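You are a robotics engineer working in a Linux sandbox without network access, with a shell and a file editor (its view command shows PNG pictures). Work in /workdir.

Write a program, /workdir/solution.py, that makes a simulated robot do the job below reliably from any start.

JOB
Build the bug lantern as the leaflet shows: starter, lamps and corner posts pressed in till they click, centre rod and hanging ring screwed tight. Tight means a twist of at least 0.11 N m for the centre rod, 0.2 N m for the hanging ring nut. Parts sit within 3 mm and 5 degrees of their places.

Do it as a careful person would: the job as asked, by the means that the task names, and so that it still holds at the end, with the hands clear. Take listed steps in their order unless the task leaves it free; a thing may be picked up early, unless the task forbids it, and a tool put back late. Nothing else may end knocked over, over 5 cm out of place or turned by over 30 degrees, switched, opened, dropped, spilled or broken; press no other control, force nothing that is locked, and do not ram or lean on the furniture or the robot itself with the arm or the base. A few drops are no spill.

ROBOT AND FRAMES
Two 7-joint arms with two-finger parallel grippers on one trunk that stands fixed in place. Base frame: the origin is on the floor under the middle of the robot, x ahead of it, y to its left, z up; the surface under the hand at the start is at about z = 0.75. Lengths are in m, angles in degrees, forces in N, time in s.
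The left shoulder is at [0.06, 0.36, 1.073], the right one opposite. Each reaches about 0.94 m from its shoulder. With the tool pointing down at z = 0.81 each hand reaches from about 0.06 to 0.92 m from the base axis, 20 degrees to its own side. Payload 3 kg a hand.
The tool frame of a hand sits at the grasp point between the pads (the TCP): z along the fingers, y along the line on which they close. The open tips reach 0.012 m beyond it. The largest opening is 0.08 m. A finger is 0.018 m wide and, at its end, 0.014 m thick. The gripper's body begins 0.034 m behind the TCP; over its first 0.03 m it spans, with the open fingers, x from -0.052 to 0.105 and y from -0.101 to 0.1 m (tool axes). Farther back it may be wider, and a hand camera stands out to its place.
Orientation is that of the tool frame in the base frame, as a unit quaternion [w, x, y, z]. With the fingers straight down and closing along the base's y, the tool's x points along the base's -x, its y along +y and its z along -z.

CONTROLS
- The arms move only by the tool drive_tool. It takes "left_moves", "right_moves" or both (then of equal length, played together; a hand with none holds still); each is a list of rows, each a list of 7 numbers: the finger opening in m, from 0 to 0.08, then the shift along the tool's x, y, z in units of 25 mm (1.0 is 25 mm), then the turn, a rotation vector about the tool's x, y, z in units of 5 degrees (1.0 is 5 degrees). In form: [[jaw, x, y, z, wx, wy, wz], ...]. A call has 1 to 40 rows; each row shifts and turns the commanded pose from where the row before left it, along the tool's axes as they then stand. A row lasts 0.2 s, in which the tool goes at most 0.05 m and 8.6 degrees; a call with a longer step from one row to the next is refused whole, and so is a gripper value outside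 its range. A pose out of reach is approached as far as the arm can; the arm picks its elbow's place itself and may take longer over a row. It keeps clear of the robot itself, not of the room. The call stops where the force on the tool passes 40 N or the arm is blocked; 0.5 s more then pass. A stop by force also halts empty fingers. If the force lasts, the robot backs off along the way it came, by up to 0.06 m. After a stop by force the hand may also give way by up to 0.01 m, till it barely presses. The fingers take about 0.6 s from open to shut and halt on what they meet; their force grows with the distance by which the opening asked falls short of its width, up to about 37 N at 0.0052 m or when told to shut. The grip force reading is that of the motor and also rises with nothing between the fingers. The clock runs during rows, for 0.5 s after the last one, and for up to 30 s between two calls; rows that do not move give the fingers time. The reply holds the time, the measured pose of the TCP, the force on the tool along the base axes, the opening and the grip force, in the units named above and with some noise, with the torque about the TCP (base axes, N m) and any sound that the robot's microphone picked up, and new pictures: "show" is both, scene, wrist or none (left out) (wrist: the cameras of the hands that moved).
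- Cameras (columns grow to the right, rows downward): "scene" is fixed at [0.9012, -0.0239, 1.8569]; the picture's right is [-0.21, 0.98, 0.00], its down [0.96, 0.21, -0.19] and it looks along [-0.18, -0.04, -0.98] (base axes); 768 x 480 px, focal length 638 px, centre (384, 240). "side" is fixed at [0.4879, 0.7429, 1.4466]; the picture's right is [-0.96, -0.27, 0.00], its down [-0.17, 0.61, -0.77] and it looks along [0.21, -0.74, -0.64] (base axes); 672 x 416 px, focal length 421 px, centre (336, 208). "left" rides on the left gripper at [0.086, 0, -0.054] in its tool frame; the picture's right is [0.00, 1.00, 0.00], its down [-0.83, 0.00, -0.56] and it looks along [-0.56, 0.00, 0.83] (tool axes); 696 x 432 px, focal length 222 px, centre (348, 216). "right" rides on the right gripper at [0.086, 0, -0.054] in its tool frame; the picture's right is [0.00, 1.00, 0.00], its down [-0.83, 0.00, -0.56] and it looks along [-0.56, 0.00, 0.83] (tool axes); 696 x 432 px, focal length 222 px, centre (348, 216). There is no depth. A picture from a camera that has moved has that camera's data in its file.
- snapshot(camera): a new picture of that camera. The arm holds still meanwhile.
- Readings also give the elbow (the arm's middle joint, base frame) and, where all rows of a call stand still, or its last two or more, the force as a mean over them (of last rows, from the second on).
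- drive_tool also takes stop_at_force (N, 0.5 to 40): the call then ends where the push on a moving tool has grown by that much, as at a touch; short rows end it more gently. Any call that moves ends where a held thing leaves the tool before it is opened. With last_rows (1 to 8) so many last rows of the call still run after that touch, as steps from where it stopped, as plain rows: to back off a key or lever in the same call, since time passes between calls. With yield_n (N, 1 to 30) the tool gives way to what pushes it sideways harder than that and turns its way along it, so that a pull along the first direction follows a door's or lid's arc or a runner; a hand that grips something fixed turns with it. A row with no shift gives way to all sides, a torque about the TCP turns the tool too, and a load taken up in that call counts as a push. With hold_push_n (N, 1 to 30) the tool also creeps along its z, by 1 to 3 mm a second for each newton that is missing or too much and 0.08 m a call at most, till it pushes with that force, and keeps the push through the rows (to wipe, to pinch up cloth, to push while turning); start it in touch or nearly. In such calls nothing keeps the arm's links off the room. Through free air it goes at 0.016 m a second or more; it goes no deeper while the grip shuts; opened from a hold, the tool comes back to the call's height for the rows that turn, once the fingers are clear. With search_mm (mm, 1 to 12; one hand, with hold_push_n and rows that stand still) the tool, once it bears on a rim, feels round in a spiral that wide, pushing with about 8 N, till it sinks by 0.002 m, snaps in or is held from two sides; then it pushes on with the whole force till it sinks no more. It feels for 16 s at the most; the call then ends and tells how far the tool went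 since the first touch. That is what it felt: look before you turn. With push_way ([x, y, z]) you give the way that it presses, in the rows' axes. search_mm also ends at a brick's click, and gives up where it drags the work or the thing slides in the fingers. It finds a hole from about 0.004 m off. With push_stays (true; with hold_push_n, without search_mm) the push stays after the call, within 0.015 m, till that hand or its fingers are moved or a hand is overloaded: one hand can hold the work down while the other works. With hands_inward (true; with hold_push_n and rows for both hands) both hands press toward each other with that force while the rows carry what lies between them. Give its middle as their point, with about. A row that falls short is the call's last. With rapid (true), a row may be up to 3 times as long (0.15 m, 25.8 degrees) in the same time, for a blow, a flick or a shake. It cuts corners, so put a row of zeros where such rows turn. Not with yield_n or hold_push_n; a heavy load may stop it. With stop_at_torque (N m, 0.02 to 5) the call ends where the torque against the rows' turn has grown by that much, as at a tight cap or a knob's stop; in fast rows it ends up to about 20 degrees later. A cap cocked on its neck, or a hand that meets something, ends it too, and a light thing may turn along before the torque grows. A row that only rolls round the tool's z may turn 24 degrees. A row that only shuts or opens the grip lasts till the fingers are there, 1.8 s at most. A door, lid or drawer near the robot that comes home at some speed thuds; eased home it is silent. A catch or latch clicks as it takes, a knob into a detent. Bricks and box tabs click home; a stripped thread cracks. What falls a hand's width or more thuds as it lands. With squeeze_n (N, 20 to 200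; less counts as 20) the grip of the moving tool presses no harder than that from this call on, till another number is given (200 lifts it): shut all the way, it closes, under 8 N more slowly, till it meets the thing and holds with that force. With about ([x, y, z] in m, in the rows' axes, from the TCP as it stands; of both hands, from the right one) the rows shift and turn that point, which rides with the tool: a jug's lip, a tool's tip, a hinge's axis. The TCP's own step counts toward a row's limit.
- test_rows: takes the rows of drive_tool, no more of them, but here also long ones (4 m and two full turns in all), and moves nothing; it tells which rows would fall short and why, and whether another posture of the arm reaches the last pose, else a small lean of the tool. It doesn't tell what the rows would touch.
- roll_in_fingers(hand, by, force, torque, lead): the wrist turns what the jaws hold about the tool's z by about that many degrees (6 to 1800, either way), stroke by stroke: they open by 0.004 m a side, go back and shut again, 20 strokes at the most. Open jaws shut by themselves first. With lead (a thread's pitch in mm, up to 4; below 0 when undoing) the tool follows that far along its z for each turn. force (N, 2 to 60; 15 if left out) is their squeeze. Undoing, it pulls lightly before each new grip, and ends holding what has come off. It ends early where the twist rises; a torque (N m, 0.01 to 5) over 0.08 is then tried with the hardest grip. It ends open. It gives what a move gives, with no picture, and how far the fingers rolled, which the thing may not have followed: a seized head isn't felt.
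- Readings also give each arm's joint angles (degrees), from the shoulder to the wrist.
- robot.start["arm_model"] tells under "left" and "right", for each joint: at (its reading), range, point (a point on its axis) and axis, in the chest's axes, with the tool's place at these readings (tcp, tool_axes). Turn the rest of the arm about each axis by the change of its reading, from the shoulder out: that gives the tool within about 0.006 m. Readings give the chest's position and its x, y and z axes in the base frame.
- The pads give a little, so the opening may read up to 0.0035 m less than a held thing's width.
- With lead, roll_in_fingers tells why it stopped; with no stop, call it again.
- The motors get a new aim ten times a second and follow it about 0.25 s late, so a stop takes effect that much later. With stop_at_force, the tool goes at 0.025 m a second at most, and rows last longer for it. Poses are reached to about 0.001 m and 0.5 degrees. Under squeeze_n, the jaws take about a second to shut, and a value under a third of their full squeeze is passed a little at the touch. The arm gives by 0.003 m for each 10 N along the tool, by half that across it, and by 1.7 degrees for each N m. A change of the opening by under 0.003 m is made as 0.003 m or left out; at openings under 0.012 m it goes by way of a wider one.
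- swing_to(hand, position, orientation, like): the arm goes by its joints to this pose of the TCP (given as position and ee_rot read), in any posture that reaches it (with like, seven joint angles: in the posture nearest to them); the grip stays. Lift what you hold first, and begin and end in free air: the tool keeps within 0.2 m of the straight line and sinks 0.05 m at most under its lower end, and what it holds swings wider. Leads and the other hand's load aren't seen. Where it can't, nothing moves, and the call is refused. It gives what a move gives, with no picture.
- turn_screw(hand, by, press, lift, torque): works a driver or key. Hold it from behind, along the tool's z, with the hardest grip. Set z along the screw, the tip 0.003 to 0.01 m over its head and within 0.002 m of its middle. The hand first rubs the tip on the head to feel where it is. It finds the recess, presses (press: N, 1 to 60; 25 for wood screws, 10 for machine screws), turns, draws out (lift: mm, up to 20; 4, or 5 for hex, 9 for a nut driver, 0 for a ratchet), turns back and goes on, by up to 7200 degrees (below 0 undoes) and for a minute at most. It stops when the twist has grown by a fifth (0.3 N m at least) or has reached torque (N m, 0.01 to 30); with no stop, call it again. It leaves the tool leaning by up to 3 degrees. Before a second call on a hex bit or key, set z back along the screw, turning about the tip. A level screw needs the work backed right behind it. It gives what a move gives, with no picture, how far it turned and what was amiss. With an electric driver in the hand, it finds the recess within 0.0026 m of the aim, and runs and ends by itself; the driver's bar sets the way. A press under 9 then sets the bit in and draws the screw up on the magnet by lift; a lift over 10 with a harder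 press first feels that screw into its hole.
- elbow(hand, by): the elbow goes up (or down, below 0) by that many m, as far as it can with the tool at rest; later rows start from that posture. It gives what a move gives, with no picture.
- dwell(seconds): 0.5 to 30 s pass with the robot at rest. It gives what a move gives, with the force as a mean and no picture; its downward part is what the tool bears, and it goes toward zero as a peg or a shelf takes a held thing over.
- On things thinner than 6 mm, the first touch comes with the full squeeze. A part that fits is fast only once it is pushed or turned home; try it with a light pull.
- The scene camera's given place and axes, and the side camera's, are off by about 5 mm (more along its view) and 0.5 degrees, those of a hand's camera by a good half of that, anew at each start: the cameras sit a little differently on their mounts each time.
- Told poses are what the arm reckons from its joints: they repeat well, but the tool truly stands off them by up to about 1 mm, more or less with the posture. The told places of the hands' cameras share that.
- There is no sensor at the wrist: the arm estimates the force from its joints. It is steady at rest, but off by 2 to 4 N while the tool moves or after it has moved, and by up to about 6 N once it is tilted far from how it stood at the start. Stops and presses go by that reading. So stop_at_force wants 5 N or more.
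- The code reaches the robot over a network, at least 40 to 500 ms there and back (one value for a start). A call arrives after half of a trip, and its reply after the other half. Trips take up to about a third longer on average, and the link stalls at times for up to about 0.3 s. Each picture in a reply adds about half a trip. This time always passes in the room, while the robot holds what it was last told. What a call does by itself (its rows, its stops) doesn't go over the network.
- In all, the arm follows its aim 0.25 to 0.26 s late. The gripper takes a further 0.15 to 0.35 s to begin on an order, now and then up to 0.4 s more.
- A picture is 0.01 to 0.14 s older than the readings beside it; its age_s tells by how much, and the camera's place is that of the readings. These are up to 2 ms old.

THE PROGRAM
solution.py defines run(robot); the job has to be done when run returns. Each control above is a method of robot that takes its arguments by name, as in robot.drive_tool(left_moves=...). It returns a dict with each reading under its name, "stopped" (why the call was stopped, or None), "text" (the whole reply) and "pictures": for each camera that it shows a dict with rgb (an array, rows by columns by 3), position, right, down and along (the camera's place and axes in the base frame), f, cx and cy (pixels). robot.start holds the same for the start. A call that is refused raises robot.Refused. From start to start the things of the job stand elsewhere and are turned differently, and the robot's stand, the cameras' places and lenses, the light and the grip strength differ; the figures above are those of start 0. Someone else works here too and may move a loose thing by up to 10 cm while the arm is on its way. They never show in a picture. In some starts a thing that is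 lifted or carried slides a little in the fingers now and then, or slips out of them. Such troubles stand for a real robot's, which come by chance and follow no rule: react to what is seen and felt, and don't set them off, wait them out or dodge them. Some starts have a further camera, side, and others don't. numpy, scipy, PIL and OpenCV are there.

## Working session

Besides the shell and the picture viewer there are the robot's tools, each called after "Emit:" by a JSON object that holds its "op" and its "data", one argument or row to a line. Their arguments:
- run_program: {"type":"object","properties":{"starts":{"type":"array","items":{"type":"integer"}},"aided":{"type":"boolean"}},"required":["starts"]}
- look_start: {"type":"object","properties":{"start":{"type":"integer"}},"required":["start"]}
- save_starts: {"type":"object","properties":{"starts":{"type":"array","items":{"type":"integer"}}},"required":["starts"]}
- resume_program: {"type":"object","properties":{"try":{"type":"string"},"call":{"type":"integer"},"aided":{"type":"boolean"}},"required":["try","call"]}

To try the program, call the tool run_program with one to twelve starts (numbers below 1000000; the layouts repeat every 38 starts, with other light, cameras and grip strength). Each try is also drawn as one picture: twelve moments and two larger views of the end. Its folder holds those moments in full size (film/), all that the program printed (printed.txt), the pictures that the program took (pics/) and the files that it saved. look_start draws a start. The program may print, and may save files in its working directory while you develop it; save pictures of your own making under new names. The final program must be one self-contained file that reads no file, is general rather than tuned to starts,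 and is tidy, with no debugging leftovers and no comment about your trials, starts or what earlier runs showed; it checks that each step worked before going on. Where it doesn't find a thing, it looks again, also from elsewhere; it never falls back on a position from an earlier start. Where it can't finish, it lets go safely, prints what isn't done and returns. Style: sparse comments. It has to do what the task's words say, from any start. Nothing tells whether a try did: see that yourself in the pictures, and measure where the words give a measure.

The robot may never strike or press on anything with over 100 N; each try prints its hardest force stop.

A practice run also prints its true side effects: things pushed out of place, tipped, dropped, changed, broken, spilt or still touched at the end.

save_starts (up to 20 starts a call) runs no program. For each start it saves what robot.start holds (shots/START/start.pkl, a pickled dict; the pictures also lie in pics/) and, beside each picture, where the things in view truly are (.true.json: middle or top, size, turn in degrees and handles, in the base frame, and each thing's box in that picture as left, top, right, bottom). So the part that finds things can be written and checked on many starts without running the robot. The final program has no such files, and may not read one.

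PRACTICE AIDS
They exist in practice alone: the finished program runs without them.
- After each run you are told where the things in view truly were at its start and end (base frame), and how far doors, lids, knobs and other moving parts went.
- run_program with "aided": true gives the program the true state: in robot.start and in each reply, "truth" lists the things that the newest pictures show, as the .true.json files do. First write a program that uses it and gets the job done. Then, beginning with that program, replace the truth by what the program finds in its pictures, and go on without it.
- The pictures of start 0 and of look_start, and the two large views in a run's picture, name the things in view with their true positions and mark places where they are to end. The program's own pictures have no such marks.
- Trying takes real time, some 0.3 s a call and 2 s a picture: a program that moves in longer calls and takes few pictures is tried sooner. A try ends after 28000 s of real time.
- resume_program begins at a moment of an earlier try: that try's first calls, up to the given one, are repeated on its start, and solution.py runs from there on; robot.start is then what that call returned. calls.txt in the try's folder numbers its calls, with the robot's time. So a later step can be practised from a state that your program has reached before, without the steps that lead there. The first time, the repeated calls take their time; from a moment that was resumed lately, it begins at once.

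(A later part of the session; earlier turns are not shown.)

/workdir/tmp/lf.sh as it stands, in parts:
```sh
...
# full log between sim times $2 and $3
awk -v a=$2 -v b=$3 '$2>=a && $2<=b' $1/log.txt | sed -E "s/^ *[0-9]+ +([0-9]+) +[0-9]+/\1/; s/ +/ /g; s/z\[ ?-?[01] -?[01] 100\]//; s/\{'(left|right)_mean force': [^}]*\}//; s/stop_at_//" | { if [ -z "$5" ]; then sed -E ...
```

```bash
cd /workdir; for d in runs/012_start*; do echo "== $d $(tail -n 1 $d/log.txt | sed -E 's/ +/ /g' | cut -c1-120)"; grep 'SETBACK\|GAVE\|JUMP\|CRASH\|REFUSED' $d/log.txt | sed -E 's/^ *[0-9]+ +([0-9]+) +[0-9]+/\1/; s/ +/ /g' | cut -c1-140 | head -24; done
```

```text
== runs/012_start101  4953 1518 358 FINISHED ['roof', 'hanging ring']
0 JUMP guard panel [668. 458. 806.] 0.0 0 nearest before [668. 508. 806.]
0 JUMP guard panel [668. 408. 806.] 0.0 0 nearest before [668. 458. 806.]
0 JUMP guard panel [668. 358. 806.] 0.0 0 nearest before [668. 408. 806.]
0 JUMP wire grid [668. 254. 804.] 0.0 0 nearest before [668. 304. 804.]
0 JUMP corner post [795. 340. 814.] 0.0 0 nearest before [795. 260. 814.]
0 JUMP corner post [795. 420. 814.] 0.0 0 nearest before [795. 340. 814.]
0 JUMP corner post [795. 500. 814.] 0.0 0 nearest before [795. 420. 814.]
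0 JUMP violet lamp [ 776. -363. 758.] 3.0 92 nearest before [ 913. -193. 758.]
483 SETBACK: the jaws missed the lamp
536 JUMP lantern roof [ 674. -121. 781.] 3.0 5 nearest before [ 667. -119. 772.]
551 JUMP lantern roof [ 432. -354. 753.] 82.0 11 nearest before [ 667. -119. 772.]
555 JUMP lantern roof [ 430. -356. 766.] 82.0 4 nearest before [ 432. -354. 753.]
560 JUMP lantern roof [ 360. -347. 343.] 88.0 81 nearest before [ 432. -354. 753.]
566 JUMP lantern roof [ 182. -278. 20.] 95.0 168 nearest before [ 360. -347. 343.]
846 JUMP lantern roof [ 177. -271. 20.] 97.0 167 nearest before [ 182. -278. 20.]
1081 JUMP lantern roof [ 171. -264. 21.] 99.0 165 nearest before [ 177. -271. 20.]
1442 JUMP lantern roof [ 172. -256. 21.] 104.0 164 nearest before [ 171. -264. 21.]
1455 SETBACK: the roof was not where it had been
1475 SETBACK: there is no way to take the roof
1478 SETBACK: there is no way to take the roof
1482 SETBACK: there is no way to take the roof
1485 SETBACK: there is no way to take the roof
1488 SETBACK: there is no way to take the roof
1492 SETBACK: there is no way to take the roof
== runs/012_start103  4397 1278 268 FINISHED []
0 JUMP guard panel [668. 358. 806.] 0.0 0 nearest before [668. 408. 806.]
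0 JUMP guard panel [668. 308. 806.] 0.0 0 nearest before [668. 358. 806.]
0 JUMP guard panel [668. 258. 806.] 0.0 0 nearest before [668. 308. 806.]
0 JUMP wire grid [668. 154. 804.] 0.0 0 nearest before [668. 204. 804.]
0 JUMP corner post [795. 240. 814.] 0.0 0 nearest before [795. 160. 814.]
0 JUMP corner post [795. 320. 814.] 0.0 0 nearest before [795. 240. 814.]
0 JUMP corner post [795. 400. 814.] 0.0 0 nearest before [795. 320. 814.]
0 JUMP violet lamp [ 909. -395. 758.] 102.0 92 nearest before [ 874. -292. 802.]
673 SETBACK: the base had moved
== runs/012_start104  4235 1274 294 FINISHED []
0 JUMP guard panel [718. 358. 806.] 0.0 0 nearest before [718. 408. 806.]
0 JUMP guard panel [718. 308. 806.] 0.0 0 nearest before [718. 358. 806.]
0 JUMP guard panel [718. 258. 806.] 0.0 0 nearest before [718. 308. 806.]
0 JUMP wire grid [718. 154. 804.] 0.0 0 nearest before [718. 204. 804.]
0 JUMP corner post [845. 240. 814.] 0.0 0 nearest before [845. 160. 814.]
0 JUMP corner post [845. 320. 814.] 0.0 0 nearest before [845. 240. 814.]
0 JUMP corner post [845. 400. 814.] 0.0 0 nearest before [845. 320. 814.]
0 JUMP violet lamp [ 957. -404. 802.] 54.0 0 nearest before [ 925. -289. 758.]
941 SETBACK: the hanging ring lies otherwise than it seemed to
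956 SETBACK: the hanging ring lies otherwise than it seemed to
== runs/012_start110  4407 1312 290 FINISHED []
0 JUMP guard panel [668. 408. 806.] 0.0 0 nearest before [668. 458. 806.]
0 JUMP guard panel [668. 358. 806.] 0.0 0 nearest before [668. 408. 806.]
0 JUMP guard panel [668. 308. 806.] 0.0 0 nearest before [668. 358. 806.]
0 JUMP wire grid [668. 204. 804.] 0.0 0 nearest before [668. 254. 804.]
0 JUMP corner post [795. 290. 814.] 0.0 0 nearest before [795. 210. 814.]
0 JUMP corner post [795. 370. 814.] 0.0 0 nearest before [795. 290. 814.]
0 JUMP corner post [795. 450. 814.] 0.0 0 nearest before [795. 370. 814.]
0 JUMP violet lamp [ 865. -375. 758.] 86.0 92 nearest before [ 904. -226. 758.]
326 SETBACK: the starter had moved
570 JUMP lantern roof [ 701. -190. 772.] -2.0 0 nearest before [ 685. -162. 772.]
999 SETBACK: the roof had moved
1059 SETBACK: the hanging ring had moved
== runs/012_start113  5447 1861 723 FINISHED ['guard panel', 'roof', 'hanging ring']
0 JUMP guard panel [668. 408. 806.] 0.0 0 nearest before [668. 458. 806.]
0 JUMP guard panel [668. 358. 806.] 0.0 0 nearest before [668. 408. 806.]
0 JUMP guard panel [668. 308. 806.] 0.0 0 nearest before [668. 358. 806.]
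0 JUMP wire grid [668. 204. 804.] 0.0 0 nearest before [668. 254. 804.]
0 JUMP corner post [795. 290. 814.] 0.0 0 nearest before [795. 210. 814.]
0 JUMP corner post [795. 370. 814.] 0.0 0 nearest before [795. 290. 814.]
0 JUMP corner post [795. 450. 814.] 0.0 0 nearest before [795. 370. 814.]
0 JUMP violet lamp [ 897. -326. 758.] -134.0 92 nearest before [ 786. -380. 806.]
371 SETBACK: the right hand stopped in row 3 (right hand): the force on the tool passed its limit at 40 N (the readings are from after the s
408 SETBACK: the right hand stopped in row 3 (right hand): the force on the tool passed its limit at 40 N (the readings are from after the s
413 SETBACK: the base had moved
886 JUMP guard panel [708. 306. 772.] -1.0 90 nearest before [668. 308. 806.]
886 SETBACK: the left hand stopped in row 4 (left hand): the held thing left the tool; the commanded pose is now the measured one
1174 SETBACK: the guard panel is nowhere to be seen
1290 SETBACK: the guard panel is nowhere to be seen
1548 SETBACK: the guard panel was not where it had been
1685 SETBACK: the guard panel was not where it had been
1836 SETBACK: the guard panel is nowhere to be seen
1836 GAVE UP the guard panel is nowhere to be seen
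== runs/012_start78  1709 665 239 FINISHED ['centre rod', 'starter', 'lamp', 'lamp', 'wire grid', 'wire grid', 'corner post', 'corner post',
0 JUMP guard panel [668. 408. 806.] 0.0 0 nearest before [668. 458. 806.]
0 JUMP guard panel [668. 358. 806.] 0.0 0 nearest before [668. 408. 806.]
0 JUMP guard panel [668. 308. 806.] 0.0 0 nearest before [668. 358. 806.]
0 JUMP wire grid [668. 204. 804.] 0.0 0 nearest before [668. 254. 804.]
0 JUMP corner post [795. 290. 814.] 0.0 0 nearest before [795. 210. 814.]
0 JUMP corner post [795. 370. 814.] 0.0 0 nearest before [795. 290. 814.]
0 JUMP corner post [795. 450. 814.] 0.0 0 nearest before [795. 370. 814.]
0 JUMP violet lamp [ 916. -192. 758.] 70.0 92 nearest before [ 902. -394. 758.]
156 JUMP centre rod [ 697. -283. 763.] -96.0 88 nearest before [ 797. -286. 834.]
156 SETBACK: the right hand stopped in row 4 (right hand): the held thing left the tool; the commanded pose is now the measured one
186 SETBACK: the centre rod had moved
214 SETBACK: the centre rod had moved
238 SETBACK: the centre rod had moved
268 SETBACK: the centre rod had moved
290 SETBACK: the centre rod had moved
323 JUMP centre rod [ 699. -268. 763.] 94.0 89 nearest before [ 697. -283. 763.]
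323 SETBACK: the right hand stopped in row 5 (right hand): the held thing left the tool; the commanded pose is now the measured one
372 JUMP lantern roof [ 670. -165. 772.] -1.0 0 nearest before [ 678. -172. 772.]
372 JUMP lamp starter [ 605. -358. 771.] 1.0 0 nearest before [ 612. -365. 771.]
383 SETBACK: the jaws missed the centre rod
417 SETBACK: the centre rod lies otherwise than it seemed to
448 JUMP lantern roof [ 692. -202. 772.] -11.0 0 nearest before [ 678. -172. 772.]
448 JUMP lamp starter [ 594. -380. 771.] -9.0 0 nearest before [ 612. -365. 771.]
448 JUMP centre rod [ 696. -307. 763.] 82.0 89 nearest before [ 697. -283. 763.]
== runs/012_start80  4605 1385 306 FINISHED []
0 JUMP guard panel [718. 358. 806.] 0.0 0 nearest before [718. 408. 806.]
0 JUMP guard panel [718. 308. 806.] 0.0 0 nearest before [718. 358. 806.]
0 JUMP guard panel [718. 258. 806.] 0.0 0 nearest before [718. 308. 806.]
0 JUMP wire grid [718. 154. 804.] 0.0 0 nearest before [718. 204. 804.]
0 JUMP corner post [845. 240. 814.] 0.0 0 nearest before [845. 160. 814.]
0 JUMP corner post [845. 320. 814.] 0.0 0 nearest before [845. 240. 814.]
0 JUMP corner post [845. 400. 814.] 0.0 0 nearest before [845. 320. 814.]
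0 JUMP violet lamp [ 953. -419. 758.] -78.0 92 nearest before [ 797. -487. 758.]
1112 SETBACK: the hanging ring lies otherwise than it seemed to
== runs/012_start81  4085 1247 218 FINISHED []
0 JUMP guard panel [668. 508. 806.] 0.0 0 nearest before [668. 558. 806.]
0 JUMP guard panel [668. 458. 806.] 0.0 0 nearest before [668. 508. 806.]
0 JUMP guard panel [668. 408. 806.] 0.0 0 nearest before [668. 458. 806.]
0 JUMP wire grid [668. 304. 804.] 0.0 0 nearest before [668. 354. 804.]
0 JUMP corner post [795. 390. 814.] 0.0 0 nearest before [795. 310. 814.]
0 JUMP corner post [795. 470. 814.] 0.0 0 nearest before [795. 390. 814.]
0 JUMP corner post [795. 550. 814.] 0.0 0 nearest before [795. 470. 814.]
0 JUMP violet lamp [ 878. -186. 802.] -118.0 0 nearest before [ 895. -125. 758.]
== runs/012_start82  5191 1618 371 FINISHED []
0 JUMP guard panel [668. 458. 806.] 0.0 0 nearest before [668. 508. 806.]
0 JUMP guard panel [668. 408. 806.] 0.0 0 nearest before [668. 458. 806.]
0 JUMP guard panel [668. 358. 806.] 0.0 0 nearest before [668. 408. 806.]
0 JUMP wire grid [668. 254. 804.] 0.0 0 nearest before [668. 304. 804.]
0 JUMP corner post [795. 340. 814.] 0.0 0 nearest before [795. 260. 814.]
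0 JUMP corner post [795. 420. 814.] 0.0 0 nearest before [795. 340. 814.]
0 JUMP corner post [795. 500. 814.] 0.0 0 nearest before [795. 420. 814.]
0 JUMP violet lamp [ 911. -175. 758.] 80.0 92 nearest before [ 878. -263. 802.]
1060 SETBACK: the hanging ring lies otherwise than it seemed to
1266 SETBACK: the hanging ring lies otherwise than it seemed to
== runs/012_start85  4623 1387 343 FINISHED []
0 JUMP guard panel [668. 408. 806.] 0.0 0 nearest before [668. 458. 806.]
0 JUMP guard panel [668. 358. 806.] 0.0 0 nearest before [668. 408. 806.]
0 JUMP guard panel [668. 308. 806.] 0.0 0 nearest before [668. 358. 806.]
0 JUMP wire grid [668. 204. 804.] 0.0 0 nearest before [668. 254. 804.]
0 JUMP corner post [795. 290. 814.] 0.0 0 nearest before [795. 210. 814.]
0 JUMP corner post [795. 370. 814.] 0.0 0 nearest before [795. 290. 814.]
0 JUMP corner post [795. 450. 814.] 0.0 0 nearest before [795. 370. 814.]
0 JUMP violet lamp [ 864. -191. 758.] -80.0 92 nearest before [ 893. -302. 758.]
532 JUMP lantern roof [ 683. -152. 772.] 180.0 0 nearest before [ 674. -169. 772.]
969 SETBACK: the roof had moved
1030 SETBACK: the hanging ring lies otherwise than it seemed to
1047 SETBACK: the hanging ring lies otherwise than it seemed to
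== runs/012_start90  4423 1295 244 FINISHED []
0 JUMP guard panel [668. 458. 806.] 0.0 0 nearest before [668. 508. 806.]
0 JUMP guard panel [668. 408. 806.] 0.0 0 nearest before [668. 458. 806.]
0 JUMP guard panel [668. 358. 806.] 0.0 0 nearest before [668. 408. 806.]
0 JUMP wire grid [668. 254. 804.] 0.0 0 nearest before [668. 304. 804.]
0 JUMP corner post [795. 340. 814.] 0.0 0 nearest before [795. 260. 814.]
0 JUMP corner post [795. 420. 814.] 0.0 0 nearest before [795. 340. 814.]
0 JUMP corner post [795. 500. 814.] 0.0 0 nearest before [795. 420. 814.]
0 JUMP violet lamp [ 866. -345. 758.] -144.0 92 nearest before [ 904. -234. 758.]
1007 SETBACK: the hanging ring lies otherwise than it seemed to
== runs/012_start98  4242 1218 234 FINISHED []
0 JUMP guard panel [718. 358. 806.] 0.0 0 nearest before [718. 408. 806.]
0 JUMP guard panel [718. 308. 806.] 0.0 0 nearest before [718. 358. 806.]
0 JUMP guard panel [718. 258. 806.] 0.0 0 nearest before [718. 308. 806.]
0 JUMP wire grid [718. 154. 804.] 0.0 0 nearest before [718. 204. 804.]
0 JUMP corner post [845. 240. 814.] 0.0 0 nearest before [845. 160. 814.]
0 JUMP corner post [845. 320. 814.] 0.0 0 nearest before [845. 240. 814.]
0 JUMP corner post [845. 400. 814.] 0.0 0 nearest before [845. 320. 814.]
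0 JUMP violet lamp [ 926. -458. 758.] 29.0 92 nearest before [ 816. -388. 806.]
```

```bash
cd /workdir; for d in runs/012_start*; do echo "$(basename $d) $(grep TWIST $d/log.txt | sed -E 's/.*TWIST ([0-9]+)\.0 ([-0-9.]+) .*/\1:\2/' | tr '\n' ' ')"; done
```

```text
012_start101 2160:0.46 2180:0.42 
012_start103 2160:-0.04 2180:0.42 2160:0.12 2180:0.12 2200:0.16 2220:0.25 2240:0.25 2260:0.4 
012_start104 2160:0.23 2180:0.19 2160:0.14 2180:0.2 2200:0.31 2220:0.22 2240:0.36 
012_start110 2160:0.09 2180:0.31 2160:0.08 2180:0.14 2200:0.31 2220:0.31 
012_start113 2160:0.29 2180:0.31 
012_start78 
012_start80 2160:0.16 2180:0.37 2160:0.06 2180:0.17 2200:0.16 2220:0.32 2240:0.5 
012_start81 2160:0.14 2180:0.44 2160:0.09 2180:0.24 2200:0.27 2220:0.32 
012_start82 2160:0.52 2180:0.52 2160:0.23 2180:0.22 2200:0.16 2220:0.25 2240:0.42 
012_start85 2160:0.04 2180:0.37 2160:0.06 2180:0.12 2200:0.17 2220:0.27 2240:0.32 
012_start90 2160:0.39 2180:0.54 2160:0.14 2180:0.15 2200:0.27 2220:0.26 2240:0.49 
012_start98 2160:0.33 2180:0.46 2160:0.05 2180:0.21 2200:0.2 2220:0.49 
```

```bash
cd /workdir; ls; ls runs | tail -30; wc src/*; cat src/a_geom.py src/b_shapes.py
```

```text
__pycache__
pics
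runs
shots
solution.py
src
start0
tmp
010_start317
010_start318
010_start326
010_start332
010_start333
010_start340
011_start40
011_start42
011_start45
011_start51
011_start53
011_start59
011_start66
011_start67
011_start68
011_start71
011_start76
011_start77
012_start101
012_start103
012_start104
012_start110
012_start113
012_start78
012_start80
012_start81
012_start82
012_start85
012_start90
012_start98
  206   995  7734 src/a_geom.py
  189  1423  9175 src/b_shapes.py
  334  2522 18816 src/c_vision.py
  181   995  8461 src/d_hand.py
  372  2866 22120 src/e_plan.py
  543  2688 25159 src/f_job.py
  147   721  6403 src/z_dev.py
 1972 12210 97868 total
"""Builds the bug lantern in the leaflet's order. Lengths are in mm, angles in degrees."""
import contextlib
import functools
import itertools
from dataclasses import dataclass, replace

import cv2
import numpy as np
from scipy.optimize import least_squares
from scipy.spatial import ConvexHull, cKDTree
from scipy.spatial.transform import Rotation

X, Y, Z = np.eye(3)
TABLE = 750.0
RNG = np.random.default_rng(1)


# ---------------------------------------------------------------- geometry

def unit(v):
    return v / (np.linalg.norm(v, axis=-1, keepdims=True) + 1e-12)


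def shift(*p):
    T = np.eye(4)
    T[:3, 3] = np.hstack(p)
    return T


def turn(axis, angle=1.0):
    T = np.eye(4)
    T[:3, :3] = Rotation.from_rotvec(np.multiply(axis, angle), degrees=True).as_matrix()
    return T


def frame(p, x, y, z):
    T = shift(p)
    T[:3, :3] = np.column_stack([x, y, z])
    return T


def inv(T):
    return frame(-T[:3, :3].T @ T[:3, 3], *T[:3, :3])


def apply(T, points):
    return np.asarray(points, float) @ T[:3, :3].T + T[:3, 3]


def twist(d):
    return shift(d[:3]) @ turn(d[3:])


def untwist(T):
    return np.r_[T[:3, 3], Rotation.from_matrix(T[:3, :3]).as_rotvec(degrees=True)]


def apart(A, B):
    d = untwist(inv(A) @ B)
    return np.linalg.norm(d[:3]), np.linalg.norm(d[3:])


def above(T, height):
    return shift(0, 0, height) @ T


def spun(T, point, axis, angle):
    return shift(point) @ turn(axis, angle) @ shift(-np.asarray(point)) @ T


def angle_between(a, b):
    return np.degrees(np.arccos(np.clip(np.sum(a * b, -1), -1, 1)))


def yaw_of(T):
    return np.degrees(np.arctan2(T[1, 0], T[0, 0]))


def wrap(angle, period=360):
    return (angle + period / 2) % period - period / 2


def box(x0, x1, y0, y1, z0, z1):
    return np.array(list(itertools.product((x0, x1), (y0, y1), (z0, z1))), float)


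def disc(r, z, sides=16):
    a = np.arange(sides) * 2 * np.pi / sides
    r = r * 2 / (1 + np.cos(np.pi / sides))
    return np.column_stack([r * np.cos(a), r * np.sin(a), np.full(sides, float(z))])


def drum(r, z0, z1):
    return np.vstack([disc(r, z0), disc(r, z1)])


def rounded(w, d, r, z):
    a = np.radians([0, 30, 60, 90])
    arc = np.column_stack([w - r + r * np.cos(a), d - r + r * np.sin(a), np.full(4, float(z))])
    return np.vstack([arc, arc[::-1] * [-1, 1, 1], arc * [-1, -1, 1], arc[::-1] * [1, -1, 1]])


def oblong(w, d, z):
    return np.array([[w, d, z], [-w, d, z], [-w, -d, z], [w, -d, z]], float)


def walls(*outlines):
    """The convex pieces of a closed wall whose cross-section runs through the given outlines."""
    rings = np.array(outlines)
    return [np.vstack([rings[:, i - 1], rings[:, i]]) for i in range(rings.shape[1])]


def chamfered(wall, z0, z1):
    return (0, z0), (0, z1), (0.25 * wall, z1), (wall, z1 - wall), (wall, z0)


def socket(w, d, wall, z0, z1):
    return walls(*[oblong(w - inset, d - inset, z) for inset, z in chamfered(wall, z0, z1)])


def sleeve(r, wall, z0, z1):
    return walls(*[disc(r - inset, z, 12) for inset, z in chamfered(wall, z0, z1)])


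def paint(colour, solids, T=np.eye(4)):
    return [(apply(T, s), colour) for s in solids]


GREEN, CREAM, BLACK, GREY, WOOD, VIOLET, BRASS, STEEL, RED, WHITE, PAD = range(11)
COLOURS = np.array([(40, 68, 40), (195, 175, 145), (32, 30, 30), (155, 140, 122), (160, 112, 68), (120, 88, 145),
                    (185, 125, 35), (135, 122, 105), (160, 35, 30), (175, 165, 150), (55, 48, 48)], float)


class Shape:
    """A union of coloured convex solids, with points sampled along its edges and over its skin."""

    def __init__(self, solids, pitch=2.0):
        self.solids, self.pitch = solids, pitch
        planes, edges, skin = [], [], []
        for points, _ in solids:
            hull = ConvexHull(points)
            faces = np.unique(np.round(hull.equations, 3) + 0.0, axis=0)
            planes.append(faces)
            for i, corners in enumerate(hull.simplices):
                for k, j in enumerate(hull.neighbors[i]):
                    n1, n2 = hull.equations[i, :3], hull.equations[j, :3]
                    if j > i and n1 @ n2 < 0.995:
                        a, b = points[np.delete(corners, k)]
                        n = max(1, round(np.linalg.norm(b - a) / pitch))
                        along = a + np.outer((np.arange(n) + 0.5) / n, b - a)
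                        edges.append(np.hstack([along, np.tile(np.r_[unit(b - a), n1, n2], (n, 1))]))
            low, high = points.min(0), points.max(0)
            lattice = np.stack(np.meshgrid(*[np.linspace(a, b, int((b - a) / 7) + 2) for a, b in zip(low, high)]), -1)
            lattice = lattice.reshape(-1, 3)
            height = lattice @ faces[:, :3].T + faces[:, 3]
            lattice -= height.max(1, keepdims=True) * faces[height.argmax(1), :3]
            on = (abs(height.max(1)) < 4) & ((lattice @ faces[:, :3].T + faces[:, 3]).max(1) < 0.2)
            skin += [points, lattice[on]]
        most = max(map(len, planes))
        self.planes = np.array([np.resize(p, (most, 4)) for p in planes], np.float32)
        self.colours = np.array([c for _, c in solids])
        self.low = np.array([p.min(0) for p, _ in solids], np.float32)
        self.high = np.array([p.max(0) for p, _ in solids], np.float32)
        edges = np.vstack(edges)
        self.edges = edges[RNG.permutation(len(edges))].reshape(-1, 4, 3)
        skin = np.vstack(skin + [edges[:, :3]])
        self.skin = skin[np.unique(np.round(skin / 4), axis=0, return_index=True)[1]]
        self.middle = (self.low.min(0) + self.high.max(0)).astype(float) / 2
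        self.radius = np.linalg.norm(self.skin - self.middle, axis=1).max()

    def cast(self, origin, rays):
        """For the rays that hit: their indices, distances, colours and the normals there."""
        origin, rays = origin.astype(np.float32), rays.astype(np.float32)
        to = self.middle - origin
        near = np.flatnonzero((rays @ to) ** 2 > to @ to - self.radius ** 2 - 1)
        slope = 1 / (rays[near] + 1e-9)
        enter, leave = np.zeros((1, 1), np.float32), np.full((1, 1), 1e5, np.float32)
        for k in range(3):
            a, b = (np.outer(slope[:, k], bound[:, k] - origin[k]) for bound in (self.low, self.high))
            enter, leave = np.maximum(enter, np.minimum(a, b)), np.minimum(leave, np.maximum(a, b))
        r, s = np.nonzero(enter <= leave)
        r = near[r]
        rate = np.einsum('nkj,nj->nk', self.planes[s, :, :3], rays[r]) + 1e-9
        t = -(self.planes[:, :, :3] @ origin + self.planes[:, :, 3])[s] / rate
        face = np.where(rate < 0, t, -1e9).argmax(1)
        enter = t[np.arange(len(r)), face]
        hit = np.flatnonzero((enter < np.where(rate > 0, t, 1e9).min(1)) & (enter > 0))
        hit = hit[np.argsort(enter[hit])]
        hit = hit[np.unique(r[hit], return_index=True)[1]]
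        return r[hit], enter[hit], self.colours[s[hit]], self.planes[s[hit], face[hit], :3]


def joined(bodies):
    return Shape([(apply(T, s), c) for shape, T in bodies for s, c in shape.solids], bodies[0][0].pitch)


def cast(origin, rays, bodies):
    """Distance, colour, normal and body index of what each ray meets first; bodies are (shape, pose) pairs."""
    depth = np.where(rays[:, 2] < -0.05, (TABLE - 0.5 - origin[2]) / np.minimum(rays[:, 2], -0.05), 1e4)
    colour, normal, owner = np.full(len(rays), WOOD), np.tile(Z, (len(rays), 1)), np.full(len(rays), -1)
    for k, (shape, T) in enumerate(bodies):
        i, t, c, n = shape.cast(apply(inv(T), origin), rays @ T[:3, :3])
        first = (t < depth[i]) | (owner[i] < 0)
        i = i[first]
        depth[i], colour[i], normal[i], owner[i] = t[first], c[first], n[first] @ T[:3, :3].T, k
    return depth, colour, normal, owner


# ---------------------------------------------------------------- the hand and the kit

def finger_shape():
    def slab(x, *section):
        return np.array([(s * x, y, z) for y, z in section for s in (-1, 1)])

    body = [slab(8.75, (9.55, 10), (14.5, 10), (14.6, -5.5), (9.55, -5.5)),
            slab(9.4, (8.1, -5.5), (15.3, -5.5), (26.2, -21.8), (17.1, -21.8)),
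            slab(9.4, (12.5, -24), (26.2, -21.8), (26.2, -34), (11, -34))]
    return paint(PAD, [slab(8.75, (0, 10), (9.55, 10), (9.55, -5.2), (0, -5.2))]) + paint(WHITE, body)


def finger_pair(gap):
    """Both fingers, with only those edges that stand out clearly in the hand's own camera."""
    shape = Shape([((s + [0, gap / 2, 0]) * [1, side, 1], c) for s, c in finger_shape() for side in (1, -1)], 1.0)
    y, z, lengthwise = abs(shape.edges[:, 0, 1]) - gap / 2, shape.edges[:, 0, 2], abs(shape.edges[:, 1, 1]) < 0.9
    shape.edges = shape.edges[(y > 2.5) & ((z > -19) | ((y > 20) & (z > -30) & lengthwise))]
    return shape


FINGERS = [Shape([(s * [1, side, 1], c) for s, c in finger_shape()], 3.0) for side in (1, -1)]
HAND_BOXES = [(-20, 20, -103, 103, -48, -34), (-26, 26, -104, 104, -104, -48), (-53, -26, -17, 17, -82, -44),
              (74, 114, -15, 15, -84, -46), (26, 56, -8, 8, -100, -76), (56, 80, -8, 8, -90, -66),
              (-45, 45, -45, 45, -260, -94), (-75, -20, -80, -20, -150, -104)]
FINGER_BOXES = [(-9, 9, 0, 14.6, -5.5, 11), (-9.5, 9.5, 8, 20.5, -14, -5.5), (-9.5, 9.5, 11, 26.2, -34, -14)]
LINK = 62.0
PALM = Shape(paint(WHITE, [box(-15, 15, -100, 100, -60, -34)]), 20.0)
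BODY = Shape(paint(WHITE, [box(*b) for b in HAND_BOXES]), 6.0)


def finger_bodies(tool, gap):
    return [(FINGERS[0], tool @ shift(0, gap / 2, 0)), (FINGERS[1], tool @ shift(0, -gap / 2, 0))]


FLOOR = 30.0
QUARTERS = [turn(Z, a) for a in (0, 90, 180, 270)]
HALVES = QUARTERS[::2]
ROUND = [turn(Z, a) for a in range(0, 360, 30)]


def base_solids():
    slab = [rounded(78.5, 78.5, 1, 0), rounded(81.5, 81.5, 4, 3), rounded(81.5, 81.5, 4, 28.5),
            rounded(80, 80, 2.5, FLOOR)]
    solids = paint(GREEN, [np.vstack(slab)])
    for T in QUARTERS:
        solids += paint(GREEN, socket(13.3, 13.3, 3, FLOOR, 44), T @ shift(66, 66, 0))
        solids += paint(GREEN, [box(62.2, 70, -52.7, 52.7, FLOOR, 43.7)], T)
    for T in HALVES:
        solids += paint(BLACK, socket(48.5, 5, 3, FLOOR, 42), T @ shift(0, 28.5, 0))
        solids += paint(CREAM, socket(12.5, 19.5, 3.1, FLOOR, 43), T @ shift(34, 0, 0))
    return solids + paint(CREAM, sleeve(13.4, 2.8, FLOOR, 41), shift(0, -48, 0)) + paint(STEEL, [drum(3.1, FLOOR, 41)])


def tray_solids():
    rim = walls(rounded(125.5, 165.5, 13, 0), rounded(125.5, 165.5, 13, 11.5), rounded(123.5, 163.5, 11, 11.5),
                rounded(123.5, 163.5, 11, 0))
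    return paint(GREY, [np.vstack([rounded(123.5, 163.5, 11, 0), rounded(123.5, 163.5, 11, 4)])] + rim)


def plate_solids(colour, w, h, bars, bar):
    rails = [box(-w, w, -1.5, 1.5, 0, 13.5), box(-w, w, -1.5, 1.5, h - 13.5, h)]
    rails += [box(x, x + 8, -1.5, 1.5, 13.5, h - 13.5) for x in (-w, w - 8)]
    places = np.linspace(8 - w, w - 8, bars + 2)[1:-1]
    return paint(colour, rails + [box(x - bar, x + bar, -1.2, 1.2, 13.5, h - 13.5) for x in places])


def lamp_solids():
    tube = np.vstack([disc(6.25, 24, 12), disc(6.25, 99, 12), disc(4.7, 103, 12), disc(2, 105, 12)])
    return paint(CREAM, [box(-8.8, 8.8, -16, 16, 0, 24)]) + paint(VIOLET, [tube + [0, 7.2, 0], tube - [0, 7.2, 0]])


def ring_solids():
    hoop = walls(*[disc(13.6 + 2.2 * np.cos(a), 2.2 * np.sin(a), 14) for a in np.arange(10) * np.pi / 5])
    return paint(BRASS, [drum(12, 0, 16.5)]) + paint(BRASS, hoop, shift(0, 0, 31) @ turn(Y, 90))


def roof_solids():
    boss = walls(disc(13.8, 17), disc(13.8, 36), disc(3.6, 36), disc(3.6, 17))
    return paint(GREEN, [np.vstack([oblong(84, 84, 0), oblong(84, 84, 8.3), oblong(12, 12, 22)])] + boss)


RACK_SLOTS = {'wire grid': [shift(-42, y, 4) for y in (-126, -76)],
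              'corner post': [shift(85, y, 4) for y in (-120, -40, 40, 120)],
              'guard panel': [shift(-42, y, 4) for y in (-22, 28, 78, 128)]}
ROD_SLOT = shift(95, -45, 4)


def rack_solids():
    sizes = {'wire grid': (48, 4.6), 'corner post': (13.2, 13.2), 'guard panel': (63, 4.6)}
    return tray_solids() + [s for name, slots in RACK_SLOTS.items() for T in slots
                            for s in paint(GREY, socket(*sizes[name], 2.6, 0, 16), T)]


def holder_solids():
    lamps = [s for x in (30, 90) for s in paint(GREY, socket(12, 19.5, 3, 4, 12), shift(x, -110, 0))]
    return tray_solids() + lamps + paint(GREY, sleeve(11, 3, 0, 21), ROD_SLOT)


BASE = Shape(base_solids())
RACK = Shape(rack_solids(), 4.0)
TRAY = Shape(holder_solids(), 3.0)
LEAFLET = Shape(paint(CREAM, [box(0, 2, -210, 210, 0, 297)], turn(Y, 29)), 4.0)
ROD = Shape(paint(STEEL, [drum(7, 0, 89), drum(9.2, 89, 114.5), drum(2.5, 114.5, 160)]))
STARTER = Shape(paint(CREAM, [drum(10.4, 0, 20.3), drum(10.4, 27.3, 34)]) + paint(RED, [drum(10.4, 20.3, 27.3)]), 1.0)
LAMP = Shape(lamp_solids(), 1.5)
GRID = Shape(plate_solids(STEEL, 45, 100, 0, 0), 1.5)
POST = Shape(paint(BLACK, [box(-5.1, 5.1, -5.1, 5.1, 0, 120)] + [apply(T, box(2.6, 10, 2.6, 10, 0, 120)) for T in QUARTERS]))
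PANEL = Shape(plate_solids(GREEN, 60, 104, 8, 1.5))
ROOF = Shape(roof_solids())
RING = Shape(ring_solids(), 1.0)


def resting(shape, *turns):
    """The poses in which the shape rests on the origin after each of these turns."""
    poses = [T @ shift(-shape.middle) for T in turns]
    return [shift(0, 0, -apply(T, shape.skin)[:, 2].min()) @ T for T in poses]


@dataclass(eq=False)
class Spot:
    """A place to grip a part: its x and z, the width there and the ways the jaws may lie round the part's axis.
    It is amid if the part runs on evenly to both sides."""
    x: float
    z: float
    width: float
    spins: list
    cost: float = 0.0
    amid: bool = False


@dataclass(eq=False)
class Kind:
    """turns leave it looking the same; seats are in the base's frame; depth is how far it goes in and lean how far
    the hand may lean while fitting it; from a tilt of `rights` it drops back on its foot; tight is in N m; lying, it
    may be tilted by `rocks` from its rests; quality is the share of its edges that a clear picture shows; swivel is
    how far it may be turned on the table."""
    name: str
    shape: Shape
    turns: list
    rests: list
    spots: list = ()
    seats: list = ()
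    depth: float = 0.0
    fastening: str = 'loose'
    lean: float = 40.0
    rights: float = 0.0
    tight: float = 0.0
    rocks: float = 0.1
    quality: float = 0.6
    swivel: float = 180.0


UP, FLAT, ON_EDGE = np.eye(4), turn(Y, 90), turn(X, 90)
FLIP = shift(0, 0, 120) @ turn(X, 180)
CROSSWISE, LENGTHWISE = QUARTERS[1::2], [turn(X, 90), turn(X, -90)]
RING_RESTS = (0, 0), (0, 14), (20, 9), (-20, 9), (38, 0), (-38, 0), (90, -5)
KINDS = {k.name: k for k in [
    Kind('base', BASE, [UP], [UP], [Spot(x, 46.5, 67, HALVES) for x in (28, -28)]),
    Kind('rack', RACK, [UP], [UP], swivel=30),
    Kind('tray', TRAY, [UP], [UP], swivel=30),
    Kind('leaflet', LEAFLET, [UP], [UP], swivel=30),
    Kind('centre rod', ROD, ROUND, resting(ROD, UP, turn(Y, 88.6)),
         [Spot(0, 134, 5, ROUND), Spot(0, 102, 18.4, ROUND, 2), Spot(0, 70, 14, ROUND, 1, True)],
         [shift(0, 0, 36)], 5, 'screw', 64, tight=0.11),
    Kind('starter', STARTER, ROUND, resting(STARTER, UP, FLAT),
         [Spot(0, 27, 20.8, ROUND), Spot(0, 31, 20.8, ROUND, 0.7), Spot(0, 17, 34, LENGTHWISE, 4)],
         [shift(0, -48, FLOOR)], 11, 'press', 40, 16),
    Kind('lamp', LAMP, HALVES, resting(LAMP, UP, turn(Y, 92), turn(X, 91.6)),
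         [Spot(0, 12, 32, HALVES), Spot(0, 12, 17.6, CROSSWISE, 0.3)]
         + [Spot(0, z, 27, HALVES, 0, 50 < z < 80) for z in (42, 61, 76, 91)]
         + [Spot(0, z, 12.5, CROSSWISE, 0.3, z == 61) for z in (61, 88)],
         [T @ shift(34, 0, FLOOR) for T in HALVES], 13, 'press'),
    Kind('wire grid', GRID, HALVES, resting(GRID, UP, ON_EDGE),
         [Spot(x, z, 3, HALVES, abs(x) / 40 + (z - 96) / 6)
          for x in (0, 8, -8, 16, -16, 24, -24, 34, -34, 42, -42) for z in (96, 101)],
         [T @ shift(0, 29, FLOOR) for T in HALVES], 12, lean=55),
    Kind('corner post', POST, QUARTERS + [T @ FLIP for T in QUARTERS], resting(POST, UP, FLAT),
         [Spot(0, z, 20, QUARTERS) for z in (104, 16)] + [Spot(0, 60, 20, QUARTERS, 1, True)],
         [T @ shift(66, 66, FLOOR) for T in QUARTERS], 15, 'press'),
    Kind('guard panel', PANEL, HALVES, resting(PANEL, UP, ON_EDGE),
         [Spot(x, 100, 3, HALVES, abs(x) / 40) for x in (0, 18, -18, 28, -28, 37, -37)],
         [T @ shift(0, 66, 44) for T in QUARTERS], 106, lean=55),
    Kind('roof', ROOF, QUARTERS, [UP], [Spot(0, 36, 27.6, ROUND)], [shift(0, 0, 144)], 46, quality=0.75),
    Kind('hanging ring', RING, HALVES, resting(RING, UP, *[turn(Y, 90 + dip) @ turn(Z, roll) for roll, dip in RING_RESTS]),
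         [Spot(0, 45, 4.4, CROSSWISE), Spot(0, 11, 24, ROUND), Spot(0, 23.4, 46.8, LENGTHWISE, 4)],
         [shift(0, 0, 186) @ T for T in ROUND[:6]], 4, 'screw', 25, 23, tight=0.2, rocks=4),
]}
```

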